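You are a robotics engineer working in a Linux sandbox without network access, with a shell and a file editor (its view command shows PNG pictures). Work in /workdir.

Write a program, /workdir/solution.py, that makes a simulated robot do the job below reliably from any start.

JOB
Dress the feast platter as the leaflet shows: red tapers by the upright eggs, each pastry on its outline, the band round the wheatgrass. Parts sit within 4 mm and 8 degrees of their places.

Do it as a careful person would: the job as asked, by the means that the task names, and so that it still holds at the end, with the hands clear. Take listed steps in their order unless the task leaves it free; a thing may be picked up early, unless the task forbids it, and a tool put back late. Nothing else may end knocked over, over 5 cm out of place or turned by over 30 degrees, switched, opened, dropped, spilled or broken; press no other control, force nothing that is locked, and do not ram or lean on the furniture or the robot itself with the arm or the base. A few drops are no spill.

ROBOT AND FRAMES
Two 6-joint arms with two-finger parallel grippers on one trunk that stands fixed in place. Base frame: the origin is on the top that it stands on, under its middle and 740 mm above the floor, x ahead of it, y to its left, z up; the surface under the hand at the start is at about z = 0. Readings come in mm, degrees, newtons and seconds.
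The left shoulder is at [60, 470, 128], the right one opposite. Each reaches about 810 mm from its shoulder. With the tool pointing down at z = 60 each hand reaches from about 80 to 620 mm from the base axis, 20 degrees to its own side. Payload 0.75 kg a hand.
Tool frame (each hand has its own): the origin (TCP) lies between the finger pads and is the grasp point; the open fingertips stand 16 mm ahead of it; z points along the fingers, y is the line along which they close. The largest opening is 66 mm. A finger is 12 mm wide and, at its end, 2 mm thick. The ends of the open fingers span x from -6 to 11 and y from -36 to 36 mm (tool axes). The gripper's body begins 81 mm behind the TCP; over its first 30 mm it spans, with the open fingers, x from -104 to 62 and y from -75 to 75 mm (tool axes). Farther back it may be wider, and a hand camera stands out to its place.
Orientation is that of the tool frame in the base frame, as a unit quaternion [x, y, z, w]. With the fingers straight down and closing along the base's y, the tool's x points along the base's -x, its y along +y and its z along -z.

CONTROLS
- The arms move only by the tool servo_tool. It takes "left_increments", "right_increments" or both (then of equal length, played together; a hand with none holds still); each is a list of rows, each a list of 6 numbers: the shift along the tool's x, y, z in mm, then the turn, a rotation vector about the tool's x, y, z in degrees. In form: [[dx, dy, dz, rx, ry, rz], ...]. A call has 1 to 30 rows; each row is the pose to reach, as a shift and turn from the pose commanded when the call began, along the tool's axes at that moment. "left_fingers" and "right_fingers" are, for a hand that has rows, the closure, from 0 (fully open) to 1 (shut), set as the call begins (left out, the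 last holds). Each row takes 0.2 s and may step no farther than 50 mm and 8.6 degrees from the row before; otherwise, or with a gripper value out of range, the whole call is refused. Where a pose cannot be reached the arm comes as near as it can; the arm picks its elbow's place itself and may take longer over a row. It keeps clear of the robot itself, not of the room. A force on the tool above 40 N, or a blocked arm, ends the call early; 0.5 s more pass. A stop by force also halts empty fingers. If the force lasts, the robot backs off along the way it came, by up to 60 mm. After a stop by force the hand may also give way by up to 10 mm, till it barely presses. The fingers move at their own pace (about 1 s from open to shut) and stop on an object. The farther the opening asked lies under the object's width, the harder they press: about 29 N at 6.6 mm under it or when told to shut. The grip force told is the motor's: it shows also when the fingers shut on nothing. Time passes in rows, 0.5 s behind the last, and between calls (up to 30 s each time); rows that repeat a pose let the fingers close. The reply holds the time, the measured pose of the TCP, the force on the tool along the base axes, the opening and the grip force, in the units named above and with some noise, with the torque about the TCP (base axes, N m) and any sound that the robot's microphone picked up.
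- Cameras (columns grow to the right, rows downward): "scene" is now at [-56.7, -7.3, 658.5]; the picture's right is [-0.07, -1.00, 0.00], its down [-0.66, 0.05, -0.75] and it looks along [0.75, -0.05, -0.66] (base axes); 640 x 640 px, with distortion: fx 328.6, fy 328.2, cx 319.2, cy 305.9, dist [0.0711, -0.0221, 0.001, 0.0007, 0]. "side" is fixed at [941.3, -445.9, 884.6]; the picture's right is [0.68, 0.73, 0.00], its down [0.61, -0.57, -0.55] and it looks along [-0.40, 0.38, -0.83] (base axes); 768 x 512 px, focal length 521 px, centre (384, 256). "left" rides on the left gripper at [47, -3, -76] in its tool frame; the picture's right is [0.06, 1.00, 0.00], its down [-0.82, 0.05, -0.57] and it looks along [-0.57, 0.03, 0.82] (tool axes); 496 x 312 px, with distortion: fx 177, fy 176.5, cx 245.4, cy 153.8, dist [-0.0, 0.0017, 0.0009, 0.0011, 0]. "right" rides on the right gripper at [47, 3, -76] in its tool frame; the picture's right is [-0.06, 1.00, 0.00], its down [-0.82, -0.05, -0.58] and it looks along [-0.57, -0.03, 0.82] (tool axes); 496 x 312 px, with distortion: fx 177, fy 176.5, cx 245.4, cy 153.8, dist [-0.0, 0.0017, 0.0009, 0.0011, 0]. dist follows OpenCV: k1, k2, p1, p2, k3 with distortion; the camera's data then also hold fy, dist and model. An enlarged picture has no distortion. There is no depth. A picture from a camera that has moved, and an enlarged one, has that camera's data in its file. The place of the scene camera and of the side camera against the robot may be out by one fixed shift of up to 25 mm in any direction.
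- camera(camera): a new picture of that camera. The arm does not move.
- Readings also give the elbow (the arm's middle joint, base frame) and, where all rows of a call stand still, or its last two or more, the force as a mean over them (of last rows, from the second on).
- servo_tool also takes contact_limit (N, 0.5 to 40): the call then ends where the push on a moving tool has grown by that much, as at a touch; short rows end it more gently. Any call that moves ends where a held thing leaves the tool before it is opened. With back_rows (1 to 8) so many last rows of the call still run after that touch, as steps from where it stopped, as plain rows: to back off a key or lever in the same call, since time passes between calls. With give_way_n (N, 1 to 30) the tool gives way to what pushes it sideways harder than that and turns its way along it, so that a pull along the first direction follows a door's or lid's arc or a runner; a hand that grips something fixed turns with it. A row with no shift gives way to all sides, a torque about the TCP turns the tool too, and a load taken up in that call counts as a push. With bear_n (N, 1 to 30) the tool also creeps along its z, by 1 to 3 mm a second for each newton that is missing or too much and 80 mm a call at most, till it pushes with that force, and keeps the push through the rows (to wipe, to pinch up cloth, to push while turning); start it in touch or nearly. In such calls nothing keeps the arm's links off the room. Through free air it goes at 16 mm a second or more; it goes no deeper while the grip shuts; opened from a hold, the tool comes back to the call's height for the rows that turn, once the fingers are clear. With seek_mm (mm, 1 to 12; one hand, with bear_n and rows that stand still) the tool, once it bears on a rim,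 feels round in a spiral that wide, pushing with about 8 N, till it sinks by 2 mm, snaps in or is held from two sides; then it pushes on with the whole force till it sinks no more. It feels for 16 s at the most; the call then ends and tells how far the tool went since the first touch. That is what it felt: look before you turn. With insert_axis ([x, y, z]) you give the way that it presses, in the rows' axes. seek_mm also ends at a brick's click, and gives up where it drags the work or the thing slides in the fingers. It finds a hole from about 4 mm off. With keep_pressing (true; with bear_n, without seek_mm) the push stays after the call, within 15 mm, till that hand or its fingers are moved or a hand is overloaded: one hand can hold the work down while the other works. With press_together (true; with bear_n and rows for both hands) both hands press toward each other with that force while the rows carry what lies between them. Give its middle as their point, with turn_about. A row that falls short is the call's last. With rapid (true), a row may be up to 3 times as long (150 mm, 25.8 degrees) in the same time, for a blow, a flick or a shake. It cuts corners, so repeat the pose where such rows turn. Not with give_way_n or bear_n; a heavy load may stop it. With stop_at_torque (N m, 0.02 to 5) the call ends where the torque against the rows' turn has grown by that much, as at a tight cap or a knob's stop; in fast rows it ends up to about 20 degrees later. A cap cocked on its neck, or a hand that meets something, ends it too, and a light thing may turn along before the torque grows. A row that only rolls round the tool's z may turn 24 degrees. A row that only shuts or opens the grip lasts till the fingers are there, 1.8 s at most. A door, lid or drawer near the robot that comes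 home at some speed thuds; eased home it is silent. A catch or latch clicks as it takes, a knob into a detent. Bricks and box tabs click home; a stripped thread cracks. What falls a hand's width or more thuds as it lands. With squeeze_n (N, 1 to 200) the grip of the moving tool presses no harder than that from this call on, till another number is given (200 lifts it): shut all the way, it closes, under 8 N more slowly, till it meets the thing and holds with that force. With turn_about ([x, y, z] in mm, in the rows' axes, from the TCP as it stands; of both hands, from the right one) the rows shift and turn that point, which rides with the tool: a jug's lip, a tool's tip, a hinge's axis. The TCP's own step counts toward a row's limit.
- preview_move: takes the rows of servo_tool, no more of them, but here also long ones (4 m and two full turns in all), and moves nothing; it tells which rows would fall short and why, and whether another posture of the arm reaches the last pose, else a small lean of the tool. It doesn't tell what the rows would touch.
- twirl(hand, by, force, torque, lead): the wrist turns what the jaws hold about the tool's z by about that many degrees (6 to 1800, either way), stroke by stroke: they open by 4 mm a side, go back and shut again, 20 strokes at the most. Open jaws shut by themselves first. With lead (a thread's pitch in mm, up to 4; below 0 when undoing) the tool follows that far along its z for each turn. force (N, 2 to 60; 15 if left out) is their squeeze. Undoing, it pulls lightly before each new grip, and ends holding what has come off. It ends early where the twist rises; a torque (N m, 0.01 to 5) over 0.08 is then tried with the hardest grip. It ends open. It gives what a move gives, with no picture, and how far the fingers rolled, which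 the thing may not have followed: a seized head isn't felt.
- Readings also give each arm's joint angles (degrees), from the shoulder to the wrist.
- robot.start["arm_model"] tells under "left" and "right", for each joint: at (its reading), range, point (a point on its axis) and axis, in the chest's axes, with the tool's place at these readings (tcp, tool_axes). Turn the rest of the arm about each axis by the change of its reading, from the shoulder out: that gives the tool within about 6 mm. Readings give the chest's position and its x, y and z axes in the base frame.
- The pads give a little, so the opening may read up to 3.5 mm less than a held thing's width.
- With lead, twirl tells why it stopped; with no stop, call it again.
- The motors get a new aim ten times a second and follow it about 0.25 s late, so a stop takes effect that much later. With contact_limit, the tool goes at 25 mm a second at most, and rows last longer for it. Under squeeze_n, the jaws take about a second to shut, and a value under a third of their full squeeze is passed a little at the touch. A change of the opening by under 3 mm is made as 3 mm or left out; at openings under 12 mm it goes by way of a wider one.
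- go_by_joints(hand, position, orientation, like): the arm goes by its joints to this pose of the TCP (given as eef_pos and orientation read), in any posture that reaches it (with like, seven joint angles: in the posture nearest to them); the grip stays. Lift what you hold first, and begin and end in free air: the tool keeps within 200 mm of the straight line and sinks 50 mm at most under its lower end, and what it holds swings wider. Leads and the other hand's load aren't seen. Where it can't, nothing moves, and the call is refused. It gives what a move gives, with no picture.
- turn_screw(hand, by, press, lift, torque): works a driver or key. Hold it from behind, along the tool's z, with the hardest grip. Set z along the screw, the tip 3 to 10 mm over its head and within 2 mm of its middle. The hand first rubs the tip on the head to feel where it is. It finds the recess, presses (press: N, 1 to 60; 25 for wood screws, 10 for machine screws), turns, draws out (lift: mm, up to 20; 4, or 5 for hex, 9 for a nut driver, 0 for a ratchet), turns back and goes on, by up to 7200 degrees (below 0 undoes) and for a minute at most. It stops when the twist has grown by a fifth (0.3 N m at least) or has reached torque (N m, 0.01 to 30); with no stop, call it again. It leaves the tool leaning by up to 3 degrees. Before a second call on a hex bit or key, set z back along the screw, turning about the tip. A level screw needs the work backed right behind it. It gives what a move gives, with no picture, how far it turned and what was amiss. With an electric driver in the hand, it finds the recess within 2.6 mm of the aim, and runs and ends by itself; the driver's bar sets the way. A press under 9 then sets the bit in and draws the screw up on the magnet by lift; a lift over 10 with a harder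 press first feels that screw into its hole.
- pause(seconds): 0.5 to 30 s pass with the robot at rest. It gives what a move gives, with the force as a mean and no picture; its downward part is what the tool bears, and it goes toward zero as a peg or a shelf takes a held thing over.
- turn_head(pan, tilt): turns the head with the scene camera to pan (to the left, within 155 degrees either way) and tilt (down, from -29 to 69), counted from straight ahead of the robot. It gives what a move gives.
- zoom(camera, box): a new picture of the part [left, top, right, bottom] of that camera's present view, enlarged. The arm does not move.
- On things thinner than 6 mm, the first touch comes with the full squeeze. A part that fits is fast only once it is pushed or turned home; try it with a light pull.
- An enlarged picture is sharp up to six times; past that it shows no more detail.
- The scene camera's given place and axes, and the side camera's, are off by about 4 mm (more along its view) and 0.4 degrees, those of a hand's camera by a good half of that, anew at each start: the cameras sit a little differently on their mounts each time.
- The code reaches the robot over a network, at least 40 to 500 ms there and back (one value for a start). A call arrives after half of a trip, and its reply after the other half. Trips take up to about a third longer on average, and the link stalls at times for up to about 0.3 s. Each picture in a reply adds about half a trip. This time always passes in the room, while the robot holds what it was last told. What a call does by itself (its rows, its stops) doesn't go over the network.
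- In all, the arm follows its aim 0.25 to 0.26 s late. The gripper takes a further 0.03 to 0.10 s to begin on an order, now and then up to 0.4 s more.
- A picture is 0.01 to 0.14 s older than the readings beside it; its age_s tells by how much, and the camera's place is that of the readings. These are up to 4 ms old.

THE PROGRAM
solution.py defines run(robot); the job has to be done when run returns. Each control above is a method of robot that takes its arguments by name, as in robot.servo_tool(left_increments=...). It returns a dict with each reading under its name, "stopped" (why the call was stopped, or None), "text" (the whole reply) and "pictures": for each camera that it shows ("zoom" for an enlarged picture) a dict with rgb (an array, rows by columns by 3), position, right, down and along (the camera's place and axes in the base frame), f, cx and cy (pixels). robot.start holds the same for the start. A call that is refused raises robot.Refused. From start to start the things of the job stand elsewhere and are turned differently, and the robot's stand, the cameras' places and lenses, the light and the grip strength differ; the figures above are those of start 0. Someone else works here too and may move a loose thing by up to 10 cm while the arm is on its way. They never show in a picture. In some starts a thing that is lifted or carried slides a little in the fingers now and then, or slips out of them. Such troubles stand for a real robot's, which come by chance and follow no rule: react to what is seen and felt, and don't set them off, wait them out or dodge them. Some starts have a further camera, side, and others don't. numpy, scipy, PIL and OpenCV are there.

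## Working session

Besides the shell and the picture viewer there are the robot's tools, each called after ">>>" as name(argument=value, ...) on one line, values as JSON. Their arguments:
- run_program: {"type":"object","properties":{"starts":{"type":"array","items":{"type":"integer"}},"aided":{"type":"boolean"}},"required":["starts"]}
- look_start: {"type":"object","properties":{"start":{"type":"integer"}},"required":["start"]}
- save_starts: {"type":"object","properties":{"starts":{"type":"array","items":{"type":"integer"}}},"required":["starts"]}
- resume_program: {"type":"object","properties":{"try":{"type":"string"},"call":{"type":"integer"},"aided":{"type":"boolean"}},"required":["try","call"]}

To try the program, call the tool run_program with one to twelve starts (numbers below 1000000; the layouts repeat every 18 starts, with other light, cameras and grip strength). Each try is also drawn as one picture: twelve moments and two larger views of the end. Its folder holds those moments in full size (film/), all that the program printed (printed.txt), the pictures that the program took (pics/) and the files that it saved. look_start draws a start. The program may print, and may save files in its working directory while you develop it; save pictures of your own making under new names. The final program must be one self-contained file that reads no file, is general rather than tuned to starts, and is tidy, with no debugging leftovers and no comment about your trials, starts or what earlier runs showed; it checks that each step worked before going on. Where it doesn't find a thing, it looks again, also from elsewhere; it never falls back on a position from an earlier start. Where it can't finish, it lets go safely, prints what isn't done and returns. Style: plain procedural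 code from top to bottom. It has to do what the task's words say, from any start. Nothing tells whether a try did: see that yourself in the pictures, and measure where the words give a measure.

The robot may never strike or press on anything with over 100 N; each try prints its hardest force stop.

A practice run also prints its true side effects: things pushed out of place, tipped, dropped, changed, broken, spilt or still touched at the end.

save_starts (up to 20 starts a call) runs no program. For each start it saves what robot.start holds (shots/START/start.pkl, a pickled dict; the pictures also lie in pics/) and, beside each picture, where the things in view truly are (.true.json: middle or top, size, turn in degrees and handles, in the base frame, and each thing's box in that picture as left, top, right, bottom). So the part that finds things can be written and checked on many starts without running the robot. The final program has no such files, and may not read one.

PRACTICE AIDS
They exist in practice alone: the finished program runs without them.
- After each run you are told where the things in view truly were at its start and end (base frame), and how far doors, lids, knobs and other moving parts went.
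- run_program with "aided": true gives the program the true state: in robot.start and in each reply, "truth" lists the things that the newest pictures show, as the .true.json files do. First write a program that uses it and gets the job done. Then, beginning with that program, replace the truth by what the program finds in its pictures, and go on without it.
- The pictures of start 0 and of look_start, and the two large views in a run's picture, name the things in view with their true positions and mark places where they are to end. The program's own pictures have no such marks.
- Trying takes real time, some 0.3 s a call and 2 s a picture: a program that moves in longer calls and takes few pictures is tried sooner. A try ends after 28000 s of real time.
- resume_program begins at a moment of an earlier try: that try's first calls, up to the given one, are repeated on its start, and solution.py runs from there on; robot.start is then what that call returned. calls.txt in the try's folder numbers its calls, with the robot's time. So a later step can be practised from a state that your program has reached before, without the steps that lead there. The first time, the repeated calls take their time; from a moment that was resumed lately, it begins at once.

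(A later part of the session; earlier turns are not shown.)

View /tmp/o.png

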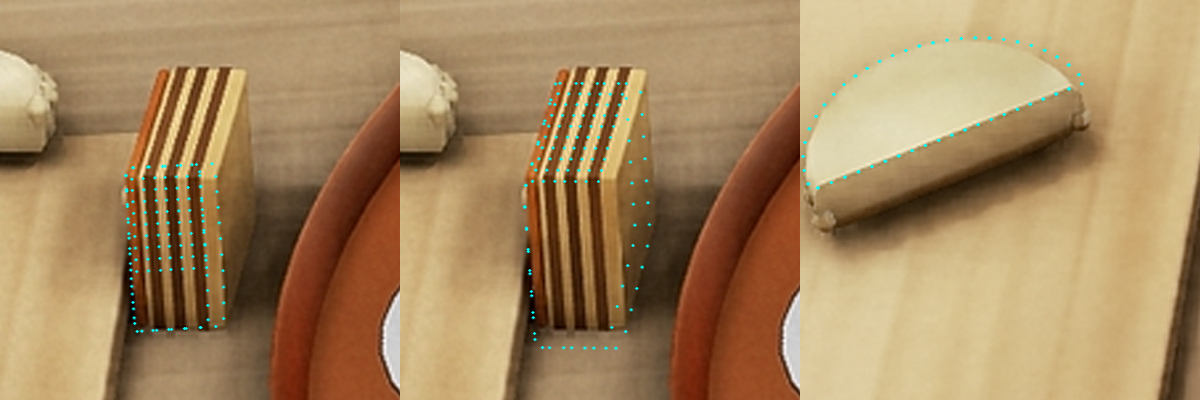

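```bash
cd /workdir && ls && wc -l src/*.py && cat build.sh && ls dev && ls runs | tail -30
```

```text
__pycache__
build.sh
dev
mont.py
pics
runs
shots
solution.py
src
src_016
src_017
src_018
start0
   292 src/p1_base.py
   194 src/p2_see.py
   217 src/p3a_models.py
   208 src/p3b_fit.py
   395 src/p3c_world.py
   157 src/p4_move.py
    84 src/p5_calib.py
   230 src/p6_plan.py
   387 src/p7_act.py
  2164 total
#!/bin/sh
# build.sh [hook ...]: solution.py = src/p*.py + hooks
cd /workdir; cat src/p*.py > solution.py; for h in "$@"; do cat dev/$h.py >> solution.py; done; python3 -m py_compile solution.py && wc -l solution.py
base.py
brief.sh
collect1.py
ctx.sh
ed.py
errfit.py
evalrun.py
expA.py
expB.py
expC.py
hook_collect.py
hook_log.py
hook_settle.py
hook_short.py
hook_skew.py
hook_survey.py
lib.py
ov.py
plot.py
recs.py
seg.sh
shape.py
slips.py
t_far.py
t_held.py
t_inspect.py
t_nudge.py
t_plan.py
t_push.py
t_recheck.py
t_route.py
t_search.py
t_survey.py
viz.py
worlds.pkl
worlds18.pkl
016_start0
016_start10
016_start11
016_start12
016_start13
016_start2
016_start4
016_start5
016_start6
016_start7
016_start8
016_start9
017_start0
017_start10
017_start11
017_start12
017_start14
017_start15
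017_start16
017_start17
017_start3
017_start6
017_start7
017_start9
018_start1
018_start13
018_start2
018_start4
018_start5
018_start8
```

```bash
cd /workdir && cat src/p1_base.py src/p2_see.py src/p3a_models.py
```

```text
"""Dress the feast platter: wheatgrass, band, tapers, eggs, pakhlava, shekerbura.

Neither arm reaches the far side of the platter, so both hands turn it by its rim
between placements and turn it back at the end. Units are mm and degrees.
"""
import itertools

import cv2
import numpy as np
from numpy.lib.stride_tricks import sliding_window_view
from scipy.spatial import ConvexHull
from scipy.spatial.transform import Rotation

inv, norm = np.linalg.inv, np.linalg.norm
HANDS = ("left", "right")
ARM = {}
LENS = {}
WORLD = {}


class Trouble(Exception):
    """A step did not work."""


# ---------------------------------------------------------------- geometry

def frame(position=(0, 0, 0), rotation=np.eye(3)):
    position, rotation = np.asarray(position, float), np.asarray(rotation, float)
    pose = np.zeros(np.broadcast_shapes(position.shape[:-1], rotation.shape[:-2]) + (4, 4))
    pose[..., :3, :3], pose[..., :3, 3], pose[..., 3, 3] = rotation, position, 1
    return pose


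def turn(axis, angle):
    angle = np.radians(angle)
    k = "xyz".index(axis)
    i, j = (k + 1) % 3, (k + 2) % 3
    pose = np.zeros(np.shape(angle) + (4, 4))
    pose[..., k, k] = pose[..., 3, 3] = 1
    pose[..., i, i] = pose[..., j, j] = np.cos(angle)
    pose[..., j, i], pose[..., i, j] = np.sin(angle), -np.sin(angle)
    return pose


def shift(x=0.0, y=0.0, z=0.0):
    return frame(np.stack(np.broadcast_arrays(x, y, z), -1))


def to_row(pose):
    return np.r_[pose[:3, 3], Rotation.from_matrix(pose[:3, :3]).as_rotvec(degrees=True)]


def from_row(row):
    return frame(row[:3], Rotation.from_rotvec(row[3:], degrees=True).as_matrix())


def apply(pose, points):
    return np.asarray(points, float) @ pose[:3, :3].T + pose[:3, 3]


def unit(vectors):
    return vectors / np.maximum(norm(vectors, axis=-1, keepdims=True), 1e-9)


def wrap(angle, period=360):
    return (angle + period / 2) % period - period / 2


def heading(vector):
    return np.degrees(np.arctan2(vector[..., 1], vector[..., 0]))


def angle_between(a, b):
    return np.degrees(np.arccos(np.clip(np.sum(unit(np.asarray(a)) * unit(np.asarray(b)), -1), -1, 1)))


def circle(radius, height, count):
    angles = np.arange(count) * 2 * np.pi / count
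    return np.c_[radius * np.cos(angles), radius * np.sin(angles), np.full(count, float(height))]


def jacobian(function, count, step=1e-3):
    value = function(np.zeros(count))
    return value, np.array([(function(step * e) - value) / step for e in np.eye(count)]).T


def pointing_down(position, yaw=0.0, lean=0.0, azimuth=0.0):
    """Tool pose whose fingers point down, tipped by lean towards the azimuth."""
    return (frame(position) @ turn("z", azimuth) @ turn("y", -np.asarray(lean))
            @ turn("z", np.subtract(yaw, azimuth)) @ turn("y", 180))


# ---------------------------------------------------------------- the arms' kinematics

SIDE = {"left": -1.0, "right": 1.0}
SHOULDER = {"left": np.array([60.0, 470, 128]), "right": np.array([60.0, -470, 128])}
UPPER_ARM, FOREARM, HAND_LENGTH = np.hypot(60, 300), 300.0, 199.7
ELBOW_SET = np.degrees(np.arctan2(60, 300))
JOINT_LOW = np.array([-120, -60, 26, -125, 12, -168])
JOINT_HIGH = np.array([120, 67, 150, 125, 122, 168])


def links(hand, q):
    """Frames of the six joints and of the tool, as the robot reckons them."""
    side, q = SIDE[hand], np.asarray(q)
    steps = (frame(SHOULDER[hand]) @ turn("z", side * q[..., 0]), turn("y", q[..., 1]),
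             shift(60, 0, 300) @ turn("y", q[..., 2]), turn("z", side * q[..., 3]),
             shift(z=FOREARM) @ turn("y", q[..., 4]), turn("z", side * q[..., 5]), shift(z=HAND_LENGTH))
    return list(itertools.accumulate(steps, np.matmul))


def link_angles(hand, pose):
    """The inverse of links; out of reach the elbow comes out straight."""
    side = SIDE[hand]
    wrist = pose[..., :3, 3] - HAND_LENGTH * pose[..., :3, 2] - SHOULDER[hand]
    azimuth, span = heading(wrist), np.minimum(norm(wrist, axis=-1), UPPER_ARM + FOREARM - 1e-6)
    bend = np.degrees(np.arccos((span ** 2 - UPPER_ARM ** 2 - FOREARM ** 2) / (2 * UPPER_ARM * FOREARM)))
    inner = np.degrees(np.arccos((span ** 2 + UPPER_ARM ** 2 - FOREARM ** 2) / (2 * UPPER_ARM * span)))
    upper = angle_between(wrist, [0, 0, 1]) - inner
    rest = turn("y", -upper - bend) @ turn("z", -azimuth) @ pose
    return np.stack([side * azimuth, upper - ELBOW_SET, bend + ELBOW_SET, side * heading(rest[..., :, 2]),
                     np.degrees(np.arccos(np.clip(rest[..., 2, 2], -1, 1))),
                     side * np.degrees(np.arctan2(rest[..., 2, 1], -rest[..., 2, 0]))], -1)


def tool_at(hand, q):
    """Where the tool truly is at these joint readings."""
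    return ARM[hand]["base"] @ links(hand, q + ARM[hand]["offsets"])[-1]


def joints_for(hand, pose):
    return link_angles(hand, inv(ARM[hand]["base"]) @ pose) - ARM[hand]["offsets"]


def joint_margin(hand, q):
    """How many degrees the posture is inside the range that is worked in."""
    straight = q[..., 2] + ARM[hand]["offsets"][2] - JOINT_LOW[2] + 3
    return np.minimum(np.minimum(q - JOINT_LOW, JOINT_HIGH - q).min(-1), straight)


def allowed(q):
    """The nearest posture that keeps off the joints' stops."""
    return np.clip(q, JOINT_LOW - [20, 20, 12, 20, 7, 4], JOINT_HIGH + [20, 2, 20, 20, 2.5, 4])


def tool(hand):
    return tool_at(hand, ARM[hand]["q"])


# ---------------------------------------------------------------- moving soft joints

FRICTION = np.array([0.15, 0.78, 0.43, 0.2, 0.17, 0.14])
SAG = np.array([0, 1.15, 0.3, 0.55, 0.22, 0])


def reading_pose(reply, hand):
    return frame(reply[hand + "_eef_pos"], Rotation.from_quat(reply[hand + "_orientation"]).as_matrix())


def note(reply):
    for hand in HANDS:
        ARM[hand].update(q=link_angles(hand, reading_pose(reply, hand)), gap=reply[hand + "_finger_gap"],
                         angles=np.delete(reply[hand + "_joint angles"], 2))
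    return reply


def lag_terms(hand, q, way):
    """Per joint: a constant, its share of the weight and its direction of travel."""
    parts = links(hand, q)
    weights = {1: ((20, 0, 206), 0.8), 2: ((0, 0, 170), 0.8), 5: ((-15, 0, 55), 0.85)}
    load = np.zeros(6)
    for joint, axis in ((1, parts[1][:3, 1]), (2, parts[2][:3, 1]), (3, SIDE[hand] * parts[3][:3, 2]),
                        (4, parts[4][:3, 1])):
        for link, (centre, mass) in weights.items():
            if link >= joint:
                lever = apply(parts[link], centre) - parts[joint][:3, 3]
                load[joint] += np.cross(lever, [0, 0, -mass]) @ axis
    return np.c_[np.ones(6), load / [1, 850, 400, 50, 50, 1], way]


def learn_lag(hand, aim, way):
    """Update the model of how far each joint comes to rest from its command."""
    arm = ARM[hand]
    terms = lag_terms(hand, arm["q"], way)
    for j in np.nonzero(way)[0]:
        surprise = aim[j] - arm["q"][j] - terms[j] @ arm["lag"][j]
        spread = arm["lag_spread"][j] + np.diag([0.015, 0.005, 0.005]) ** 2
        gain = spread @ terms[j] / (terms[j] @ spread @ terms[j] + (0.1 + 0.3 * FRICTION[j]) ** 2)
        arm["lag"][j] += gain * np.clip(surprise, -1, 1)
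        arm["lag_spread"][j] = spread - np.outer(gain, terms[j] @ spread)


def anchor(robot, hand):
    """Tell the arm a pose outright, so that later increments count from a known command."""
    arm = ARM[hand]
    arm["sent"] = links(hand, arm["q"] + np.sum(lag_terms(hand, arm["q"], np.zeros(6)) * arm["lag"], 1))[-1]
    note(robot.go_by_joints(hand=hand, position=arm["sent"][:3, 3].tolist(),
                            orientation=Rotation.from_matrix(arm["sent"][:3, :3]).as_quat().tolist(),
                            like=np.insert(arm["angles"], 2, 0).tolist()))


def commands(hand, path):
    """Poses to command so that the joints follow the path in spite of sag and friction."""
    arm = ARM[hand]
    rest, way, poses = arm["q"].copy(), np.zeros(6), []
    for q in path:
        moving = np.abs(q - rest) > 0.04
        way, rest = np.where(moving, np.sign(q - rest), way), np.where(moving, q, rest)
        aim = q + np.sum(lag_terms(hand, q, way) * arm["lag"], 1)
        poses.append(links(hand, allowed(aim))[-1])
    travelled = np.abs(path[-1] - [arm["q"], *path][max(0, len(path) - 4)]) > 0.5
    return poses, aim, way * travelled


def play(robot, poses, **options):
    """Command a list of poses for each hand, together; returns why it stopped, if it did."""
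    rows = {hand: [ARM[hand]["sent"]] for hand in poses}
    for k in range(max(map(len, poses.values())) + 1):
        steps = {hand: to_row(inv(rows[hand][-1]) @ poses[hand][min(k, len(poses[hand]) - 1)]) for hand in poses}
        pieces = 1 + int(max(max(norm(step[:3]) / 48, norm(step[3:]) / 8.4) for step in steps.values()))
        for hand in poses:
            rows[hand] += [rows[hand][-1] @ from_row(steps[hand] * (n + 1) / pieces) for n in range(pieces)]
    for first in range(1, len(rows[hand]), 30):
        batch = {hand: rows[hand][first:first + 30] for hand in poses}
        reply = note(robot.servo_tool(**options, **{
            hand + "_increments": [to_row(inv(ARM[hand]["sent"]) @ pose).tolist() for pose in batch[hand]]
            for hand in poses}))
        for hand in poses:
            ARM[hand]["sent"] = reading_pose(reply, hand) if reply["stopped"] else batch[hand][-1]
        if reply["stopped"]:
            return reply["stopped"]
        for hand in poses:
            if np.abs(link_angles(hand, ARM[hand]["sent"]) - ARM[hand]["q"])[:3].max() > 7:
                anchor(robot, hand)
                return "the arm fell short"
    return None


def drive(robot, paths, free=True, **options):
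    """Follow a list of joint postures with each hand; returns why it stopped, if it did."""
    plans = {hand: commands(hand, path) for hand, path in paths.items()}
    stopped = play(robot, {hand: plans[hand][0] for hand in paths}, **options)
    if free and not stopped:
        for hand in paths:
            learn_lag(hand, *plans[hand][1:])
    return stopped


def line(hand, start, end, pace, spin=5.0):
    """Joint postures along a straight move, at most pace mm and spin degrees a row."""
    step = to_row(inv(start) @ end)
    count = 1 + int(max(norm(step[:3]) / pace, norm(step[3:]) / spin))
    return [allowed(joints_for(hand, start @ from_row(step * (k + 1) / count))) for k in range(count)]


def settle(robot, hand, pose, point=(0, 0, 0), sideways=0.8, upright=1.3, tries=5):
    """Trim the tool till a point on it is where the pose puts it; returns the error that is left.

    Small errors are taken up by elbow and wrist, which stick less than the shoulder.
    """
    arm = ARM[hand]
    for attempt in range(tries + 1):
        def misfit(change):
            now = tool_at(hand, arm["q"] + change)
            return np.r_[apply(now, point) - apply(pose, point), to_row(inv(pose) @ now)[3:] * [0.3, 0.3, 1]]
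        error, slope = jacobian(misfit, 6)
        blocked = attempt > 2 and norm(error[:3]) > 9
        if attempt == tries or blocked or (norm(error[:2]) < sideways and abs(error[2]) < upright and norm(error[3:]) < 1):
            return error[:3]
        used = np.arange(6) >= (0 if norm(error[:3]) > 5 or norm(error[3:5]) > 0.6 else 2)
        change = np.zeros(6)
        change[used] = -np.linalg.lstsq(slope[:, used], error, rcond=None)[0]
        way = np.sign(change) * (np.abs(change) > 0.05)
        middle = np.sum(lag_terms(hand, arm["q"], np.zeros(6)) * arm["lag"], 1)
        pull = link_angles(hand, arm["sent"]) - arm["q"] - middle
        friction = np.maximum(arm["lag"][:, 2], FRICTION)
        pull = np.where(way == 0, 0.5 * pull, way * np.clip(way * pull, 0.5 * friction, 1.6 * friction))
        stopped = play(robot, {hand: [links(hand, allowed(arm["q"] + middle + pull + 0.8 * change))[-1]]})
        if stopped:
            raise Trouble(f"the {hand} hand was stopped: {stopped}")


def closure(gap):
    return float(np.clip(1 - gap / 66, 0, 1))


def fingers(robot, gaps, squeeze=None, rows=5):
    """Set the opening of one or both hands while the arms stand still."""
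    options = {} if squeeze is None else {"squeeze_n": squeeze}
    for hand, gap in gaps.items():
        options.update({hand + "_increments": [[0.0] * 6] * rows, hand + "_fingers": closure(gap)})
    return note(robot.servo_tool(**options))["stopped"]


# ---------------------------------------------------------------- pictures

def given_pose(picture):
    axes = np.array([picture["right"], picture["down"], picture["along"]], float).T
    return frame(picture["position"], Rotation.from_matrix(axes).as_matrix())


def camera_pose(camera):
    return WORLD["scene"] if camera == "scene" else tool(camera) @ ARM[camera]["mount"]


def project(view, points):
    local = apply(inv(view["pose"]), points)
    return local[..., :2] / np.maximum(local[..., 2:], 1) * view["f"] + view["centre"]


def rays(view, pixels):
    local = (np.asarray(pixels, float) - view["centre"]) / view["f"]
    return unit(np.concatenate([local, np.ones(local.shape[:-1] + (1,))], -1) @ view["pose"][:3, :3].T)


def at_height(view, pixels, height):
    """The points at that height which the pixels show."""
    ray, eye = rays(view, pixels), view["pose"][:3, 3]
    return eye + ray * (height - eye[2]) / np.minimum(ray[..., 2:], -1e-3)


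def sample(image, pixels):
    """Interpolated values at the pixels, not-a-number outside the picture."""
    flat = pixels.reshape(-1, 2).astype(np.float32) - 0.5
    grid = np.pad(flat, ((0, 1000 - len(flat) % 1000), (0, 0))).reshape(-1, 1000, 2)
    values = cv2.remap(image, grid[..., 0], grid[..., 1], cv2.INTER_LINEAR, borderValue=(np.nan,) * 4)
    return values.reshape((-1,) + image.shape[2:])[:len(flat)].reshape(pixels.shape[:-1] + image.shape[2:])


def look(robot, camera, points=None):
    """An enlarged picture that takes in the given points, or the whole view."""
    lens = LENS[camera]
    size = np.array(lens["rgb"].shape[1::-1], float)
    middle, part = size / 2, 1.0
    if points is not None:
        local = apply(inv(camera_pose(camera)), points)
        flat = np.clip(local[:, :2] / np.maximum(local[:, 2:], 10), -1.6, 1.6)
        k1, k2 = np.asarray(lens.get("dist", (0, 0)))[:2]
        square = np.sum(flat ** 2, 1, keepdims=True)
        pixels = np.clip(flat * (1 + k1 * square + k2 * square ** 2) * lens["f"] + [lens["cx"], lens["cy"]], 0, size)
        part = np.clip(np.max(np.ptp(pixels, axis=0) / size), 1 / 6, 1)
        middle = np.clip((pixels.min(0) + pixels.max(0)) / 2, part * size / 2, size - part * size / 2)
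    box = np.r_[middle - part * size / 2, middle + part * size / 2].round().astype(int).tolist()
    return as_view(camera, robot.zoom(camera=camera, box=box)["pictures"]["zoom"])


def as_view(camera, picture):
    view = dict(camera=camera, image=picture["rgb"].astype(np.float32) * LENS[camera]["gain"], f=picture["f"],
                centre=np.array([picture["cx"], picture["cy"]]), pose=WORLD["scene"], arms=arm_bodies(camera))
< truncated lines 350-413 >
    drop = colours[:, 5:-7, 2] - colours[:, 7:-5, 2]
    found, strength, k = peak_offset(drop * cv2.dilate(np.uint8(fitting), np.ones((1, 3))), offsets[6:-6])
    good = (strength > 12) & fitting[np.arange(len(k)), k]
    glare = colours[np.arange(len(k)), k + 12, 2] / (colours[np.arange(len(k)), k, 2] + 1)
    return good, pixels + across * found[:, None], across, np.clip(glare, 0, 1.2)


def fit_marks(view, platter, spread, reaches):
    """Adjust the platter's pose to one picture; returns it, its information and the edges that agree."""
    start, bias = platter, np.zeros(3)
    prior = np.diag(1 / np.r_[spread, 0.3, 0.3, 1.0] ** 2)
    for reach in reaches:
        good, found, across, glare = mark_edges(view, platter, reach)
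        if good.sum() < 12:
            return start, prior[:6, :6], 0
        for _ in range(3):
            def misfit(change):
                wider, blur, shine = bias + change[6:]
                pixels = project(view, apply(platter @ from_row(change[:6]), MARK_POINTS + wider * MARK_NORMALS))
                return (np.sum((pixels - found) * across, 1) + blur + shine * glare)[good]
            error, slope = jacobian(misfit, 9)
            weight = 1 / (0.3 * (1 + (4 * error / reach) ** 2)) ** 2
            information = slope.T @ (slope * weight[:, None]) + prior
            gone = np.r_[to_row(inv(start) @ platter), bias]
            change = -np.linalg.solve(information, slope.T @ (weight * error) + prior @ gone)
            platter, bias = platter @ from_row(change[:6]), bias + change[6:]
    return platter, inv(inv(information)[:6, :6]), int(np.sum(np.abs(error) < 0.8))


def search_platter(view, centre, half, yaws):
    """The platter's rough pose, by matching its pattern over a wide area."""
    image = np.nan_to_num(top_view(view, centre, half + 180, FLOOR, 3))
    lit, warm = np.float32(image[..., 0] > 45), np.clip(warmth(image), 0.03, 0.55)
    weight = cv2.GaussianBlur(lit, (0, 0), 9) + 1e-3
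    flat = lit * (cv2.GaussianBlur(warm * lit, (0, 0), 9) / weight - warm)
    flat /= np.sqrt(cv2.GaussianBlur(flat ** 2, (0, 0), 9) / weight) + 0.05
    best = (-np.inf, None)
    for yaw in yaws:
        pattern = np.zeros((121, 121), np.float32)
        cv2.circle(pattern, (60, 60), 59, 0.4, -1)
        cv2.circle(pattern, (60, 60), 55, -0.4, -1)
        for mark in MARKS:
            cv2.fillPoly(pattern, [np.int32((apply(turn("z", yaw), mark)[:, :2] / 3 + 60) * 16)], 1.0, shift=4)
        _, score, _, at = cv2.minMaxLoc(cv2.matchTemplate(flat, pattern, cv2.TM_CCORR))
        if score > best[0]:
            best = (score, shift(*(np.asarray(centre[:2]) - half + 3 * np.array(at)), FLOOR) @ turn("z", yaw))
    return best[1]


def balance(camera, view, platter):
    """Set the camera's colour gains so that the outlines come out an even white."""
    colours = sample(view["image"], project(view, apply(platter, MARK_POINTS - 5 * MARK_NORMALS)))
    colours = colours[(warmth(colours) < 0.25) & (colours[:, 0] > 60)]
    LENS[camera]["gain"] = LENS[camera]["gain"] * np.float32(200 / np.median(colours, 0))


def level_world(robot):
    """Find the platter and correct the scene camera's pose so that the platter lies level on the table."""
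    centre = np.array([510.0, 0])
    for half in (180, 300):
        view = look(robot, "scene", around(centre, half + 150))
        platter = search_platter(view, centre, half, range(-60, 60, 3))
        view = look(robot, "scene", around(platter[:3, 3], 185))
        platter, _, count = fit_marks(view, platter, [10, 10, 20, 1, 1, 3], (16, 10, 6, 3))
        if count > 150:
            break
    else:
        raise Trouble("the platter was not found")
    balance("scene", view, platter)
    view = look(robot, "scene", around(platter[:3, 3], 170))
    platter = fit_marks(view, platter, [10, 10, 20, 1, 1, 3], (4, 2, 2))[0]
    level = shift(*platter[:2, 3], FLOOR) @ turn("z", heading(platter[:3, 0]))
    WORLD.update(scene=level @ inv(platter) @ WORLD["scene"], platter=level)


# ---------------------------------------------------------------- what the things look like

def saturation(colours):
    return (colours[..., 0] - colours[..., 2]) / (colours[..., 0] + 12)


def hue(colours):
    """Nought on red and grey, one on yellow."""
    return (colours[..., 1] - colours[..., 2]) / np.maximum(colours[..., 0] - colours[..., 2], 0.14 * colours[..., 0] + 8)


def ramp(values, low, high):
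    return np.clip((values - low) / (high - low), 0, 1)


def redness(colours):
    return ramp((colours[..., 0] - 2.6 * colours[..., 1] + 1.6 * colours[..., 2]) / (colours[..., 0] + 20), 0.05, 0.4)


def not_red(colours):
    return 1 - redness(colours)


def yellowness(colours):
    return ramp(saturation(colours), 0.48, 0.72) * ramp(hue(colours), 0.5, 0.62) * ramp(hue(colours), 1.15, 0.95)


def greenness(colours):
    return ramp((colours[..., 1] - np.maximum(colours[..., 0], colours[..., 2])) / (colours[..., 1] + 8), -0.05, 0.15)


def leafiness(colours):
    """High on grass, half as high on the soil under it."""
    return 0.6 * greenness(colours) + 0.6 * ramp(colours[..., 2], 110, 35)


def whiteness(colours):
    return 1.5 * ramp(np.abs(saturation(colours)), 0.45, 0.08) * ramp(colours[..., 0], 40, 80)


def bakedness(colours):
    return ramp(saturation(colours), 0.42, 0.66) * ramp(hue(colours), 0.1, 0.22) * ramp(hue(colours), 0.72, 0.62)


def glaze(colours):
    return ramp(colours[..., 0] - colours[..., 2], 50, 140) * ramp(hue(colours), 0.66, 0.56) * ramp(hue(colours), 0.2, 0.3)


def paleness(colours):
    return ramp(saturation(colours), 0.68, 0.42) * ramp(colours[..., 0], 40, 80)


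def creaminess(colours):
    return 8 * np.clip(hue(colours), 0.45, 0.8) * (colours[..., 0] > colours[..., 1])


def doughiness(colours):
    return ramp(hue(colours), 0.38, 0.58)


def darkness(colours):
    return -2.5 * np.log(np.maximum(colours[..., 2], 0) + 10)


def lightness(colours):
    return -darkness(colours)


def copper(colours):
    return ramp(saturation(colours), 0.42, 0.62)


def lathe(profile, count=32):
    return np.vstack([circle(radius, height, count) for radius, height in profile])


def box(xs, ys, zs):
    return np.array(list(itertools.product(xs, ys, zs)), float)


def balls(centres, radius):
    return np.c_[centres, np.full(len(centres), float(radius))]


def part(points, tint, count=None, depth=2.5, normals=None, facing=(0, 0, 1)):
    """A convex body, or with normals a flat mark, whose tint is stronger inside its outline than outside."""
    return dict(points=points, tint=tint, count=count or len(points), depth=depth, normals=normals, facing=facing)


def model(parts, cover, solid=None, skin=(), **facts):
    """Parts are what is seen of a thing, cover is the balls that others keep clear of, solid what hides others.

    Skin lists points inside the thing with the tint that shows there.
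    """
    solid = [parts[0]["points"]] if solid is None else solid
    body = np.vstack(solid)
    ways = np.vstack([unit(lathe([(1, -1), (1, 0), (1, 1)], 12)), [[0, 0, -1], [0, 0, 1]]])
    return dict(parts=parts, balls=np.vstack(cover), body=body, middle=(body.min(0) + body.max(0)) / 2,
                radius=norm(np.ptp(body, axis=0)) / 2, hulls=[np.c_[ways, -(ways @ p.T).max(1)] for p in solid],
                skin=skin, **facts)


def herringbone():
    points, normals = [], []
    for row, slope, count in ((-6, 1, 8), (0, -1, 8), (6, 1, 6)):
        along, across = unit(np.array([[5, 4 * slope, 0], [-4 * slope, 5, 0]]))
        for y, run, side in itertools.product(np.arange(count) * 4 - 2 * count + 2, (-1.7, 1.7), (-1, 1)):
            points.append([row + 0.6, y, 21.4 - 0.03 * row] + run * along + 0.7 * side * across)
            normals.append(side * across)
    return part(np.array(points), darkness, depth=0.65, normals=np.array(normals))


def layers(attitude):
    """The edges of a pakhlava's dark layers, on the sides that this attitude turns up."""
    edges, parts = list(itertools.product(range(-15, 16, 6), enumerate((3.6, 6.5, 9, 11.6, 13.9, 16.6, 19.2)))), []
    normals = np.array([attitude[:3, 2] * (k % 2 * 2 - 1) for _, (k, _) in edges])
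    for middle, facing in zip(*edge_points(PRISM[:4], 38)):
        points = [middle + np.cross([0, 0, run], facing) + [0, 0, z] for run, (_, z) in edges]
        if apply(attitude, facing)[2] > 0:
            parts.append(part(apply(attitude, points), darkness, None, 1.1, normals, apply(attitude, facing)))
    return parts


def fallen_model(sort, attitude, parts, skin, width, tumbles):
    """A pastry that rests on another side than its base, with the turns about x after which it falls upright."""
    body = apply(attitude, KINDS[sort]["body"])
    origin = np.r_[(body.min(0) + body.max(0))[:2] / 2, body[:, 2].min()]
    return model([dict(piece, points=piece["points"] - origin) for piece in parts],
                 [placed_balls(sort, frame(-origin) @ attitude)], [body - origin],
                 [(points - origin, tint) for points, tint in skin], sort=sort, hand="left", width=width, tumbles=tumbles)


def tipped_pakhlava(attitude):
    layered = apply(attitude, np.vstack([PRISM[:4] + [0, 0, 3.6], PRISM[4:]]))
    parts = [part(layered, bakedness, 32), part(apply(attitude, PRISM), creaminess, 32), *layers(attitude)]
    return fallen_model("pakhlava", attitude, parts, [], 20.5, [-47])


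def upturned_shekerbura(attitude):
    base = apply(attitude, HALF_DISC * 0.95)
    parts = [part(base, creaminess, 48), part(base, lightness, 48)]
    return fallen_model("shekerbura", attitude, parts, [(base * 0.6, doughiness)], 36, [-116, 116])


def placed_balls(kind, pose):
    return np.c_[apply(pose, KINDS[kind]["balls"][:, :3]), KINDS[kind]["balls"][:, 3]]


def taper_model(tint):
    stick = lathe([(5.8, 0), (5.8, 80.2), (3.1, 87.5)], 16)
    return model([part(stick, tint, 48), part(stick[16:], tint, 24)],
                 [balls(box([0], [0], range(4, 90, 6)), 6.7)],
                 skin=[(box([0], [0], range(22, 80, 5)), tint)], count=3, hand="right", width=12)


LATITUDES = np.radians(np.linspace(-90, 90, 21))
EGG = lathe(zip(20.3 * np.cos(LATITUDES) * (1 - 0.06 * np.sin(LATITUDES)),
                np.maximum(26.3 + 27.6 * np.sin(LATITUDES), 0)), 24)
POT, GRASS = lathe([(23.5, 0), (28.5, 33), (28.5, 35.5)]), lathe([(23.2, 36), (22.5, 89)], 24)
DIAMOND = edge_points(np.array([[33.0, 0, 0], [0, 20, 0], [-33, 0, 0], [0, -20, 0]]), 4.5)[0]
PRISM = np.vstack([[[33, 0, z], [0, 20, z], [-33, 0, z], [0, -20, z]] for z in (0.0, 20.5)])
HALF_DISC = np.array([[35.7 * np.cos(a) - 15, 34.7 * np.sin(a), 0] for a in LATITUDES])
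DOME = apply(turn("y", 1.8), np.vstack([HALF_DISC * scale + [x, 0, z]
                                        for scale, x, z in ((1, 0, 12.2), (0.82, -0.8, 17.7), (0.58, -1, 21.2))]))
CRUST = edge_points(HALF_DISC[::2] * 0.92, 4.5)[0]
SHEET = np.array([[x, y, z] for x, z in ((0, 0), (-144, 263), (-149, 261)) for y in (-210, 210)], float)
STAND = edge_points(np.array([[0.0, -210, 2], [0, 210, 2], [-190, 210, 2], [-190, -210, 2]]), 8)
BOARD_TOP, BOARD_HALF = 10.0, np.array([144.0, 119.0])
PLATE = lathe([(161, -FLOOR), (167.7, 12)], 72)
KINDS = {
    "pot": model([part(GRASS, leafiness, 48), part(POT[32:], whiteness, 48), part(POT, whiteness, 32)],
                 [balls(lathe([(19.5, 6), (21, 14), (22.5, 22), (23, 30)], 20), 6),
                  balls(lathe([(12, z) for z in (44, 55, 66, 77, 88)], 8), 12.5)],
                 [POT, lathe([(24, 36), (25.5, 98)])],
                 skin=[(lathe([(12, 58), (12, 72)], 8), greenness)], count=1, hand="right", width=57),
    "band": model([part(lathe([(28.25, 0), (28.25, 17)]), redness, 64, 1.7),
                   *[part(circle(24.8, z, 32), not_red, 24, 1.7) for z in (0, 17)]],
                  [balls(lathe([(24.8, 4), (24.8, 14)], 30), 4)],
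                  skin=[(lathe([(26.5, 5), (26.5, 13)], 16), redness)], count=1, hand="right", width=56.5),
    "red taper": taper_model(redness),
    "yellow taper": taper_model(yellowness),
    "egg": model([part(EGG, redness, 64)], [[[0, 0, 19, 19.5], [0, 0, 25, 21.2], [0, 0, 32, 19.3], [0, 0, 38, 16]]],
                 skin=[(lathe([(12, 26), (10, 38)], 8), redness)], count=3, hand="right", width=42),
    "pakhlava": model([part(PRISM, bakedness, 48), part(PRISM[4:], glaze, 32),
                       part(lathe([(5.2, 21.5), (5.7, 24), (2, 27.5)], 12), paleness, 24)],
                      [balls(np.vstack([DIAMOND * 0.88 + [0, 0, z] for z in (5, 12, 18)]), 2.8), [[0, 0, 16, 12]]],
                      skin=[(DIAMOND * 0.55 + [0, 0, 6], bakedness), (circle(1.5, 24.5, 4), paleness)],
                      count=6, hand="left", width=34.2),
    "shekerbura": model([herringbone(), part(DOME, creaminess, 48)],
                        [balls(np.vstack([CRUST + [0, 0, 5], CRUST + [0, 0, 12], CRUST * 0.7 + [0, 0, 18]]), 3.4),
                         balls(box([1], [-12, 0, 12], [10]), 11)], [np.vstack([HALF_DISC, DOME])],
                        skin=[(CRUST * 0.6 + [0, 0, 7], doughiness)], count=3, hand="left", width=36),
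    "cup": model([], [balls(lathe([(21.5, 6), (21.5, 16.5)], 22), 4)], [lathe([(25, 0), (25, 20)], 12)]),
    "holder": model([], [balls(circle(8, 7.5, 8), 5)], [lathe([(12, 0), (12, 12)], 12)]),
    "ring": model([], [balls(lathe([(20.5, 8), (20.5, 17.5)], 24), 3)], [lathe([(23.5, 0), (23.5, 20)], 12)]),
    "socket": model([], [balls(lathe([(6.5, 7), (6.5, 13)], 8), 3.5)], [lathe([(9.5, 0), (9.5, 16)], 12)]),
    "collar": model([], [balls(circle(26.5, 4, 24), 3.5)], [lathe([(28.5, 0), (28.5, 6.5)], 12)]),
    "platter": model([part(PLATE, copper, 120), part(MARK_POINTS[::2], whiteness, None, 2.5, MARK_NORMALS[::2])],
                     [balls(circle(165, 9.5, 190), 3)], [PLATE * [1, 1, 0]]),
    "board": model([part(box(BOARD_HALF[0] * np.array([-1, 1]), [-BOARD_HALF[1], BOARD_HALF[1]], [BOARD_TOP]),
                         creaminess, 160, 3)], [np.zeros((0, 4))]),
    "leaflet": model([part(STAND[0][STAND[0][:, 0] < -15], whiteness, None, 3, STAND[1][STAND[0][:, 0] < -15])],
                     [balls(box([-146 * t], range(-195, 200, 26), [263 * t]), 20) for t in np.linspace(0.03, 0.96, 12)],
                     [SHEET]),
    "tea things": model([], [balls(box([-150, -110, -70], range(215, 400, 40), [35]), 45),
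                             balls(box([-150], range(250, 400, 30), [80]), 40),
                             balls(box(range(20, 230, 35), range(215, 400, 35), [5]), 32)],
                        [box([-190, -30], [160, 400], [0, 10])]),
}
FALLEN = {"pakhlava on its left side": tipped_pakhlava(turn("x", 90) @ turn("z", 31.2)),
          "pakhlava on its right side": tipped_pakhlava(turn("x", 90) @ turn("z", -31.2)),
          "upturned shekerbura": upturned_shekerbura(turn("x", 180) @ turn("y", -1.8))}
KINDS.update(FALLEN)
LOOSE = ("pot", "red taper", "yellow taper", "band", "egg", "pakhlava", "shekerbura")
PASTRIES = ("pakhlava", "shekerbura", *FALLEN)
```

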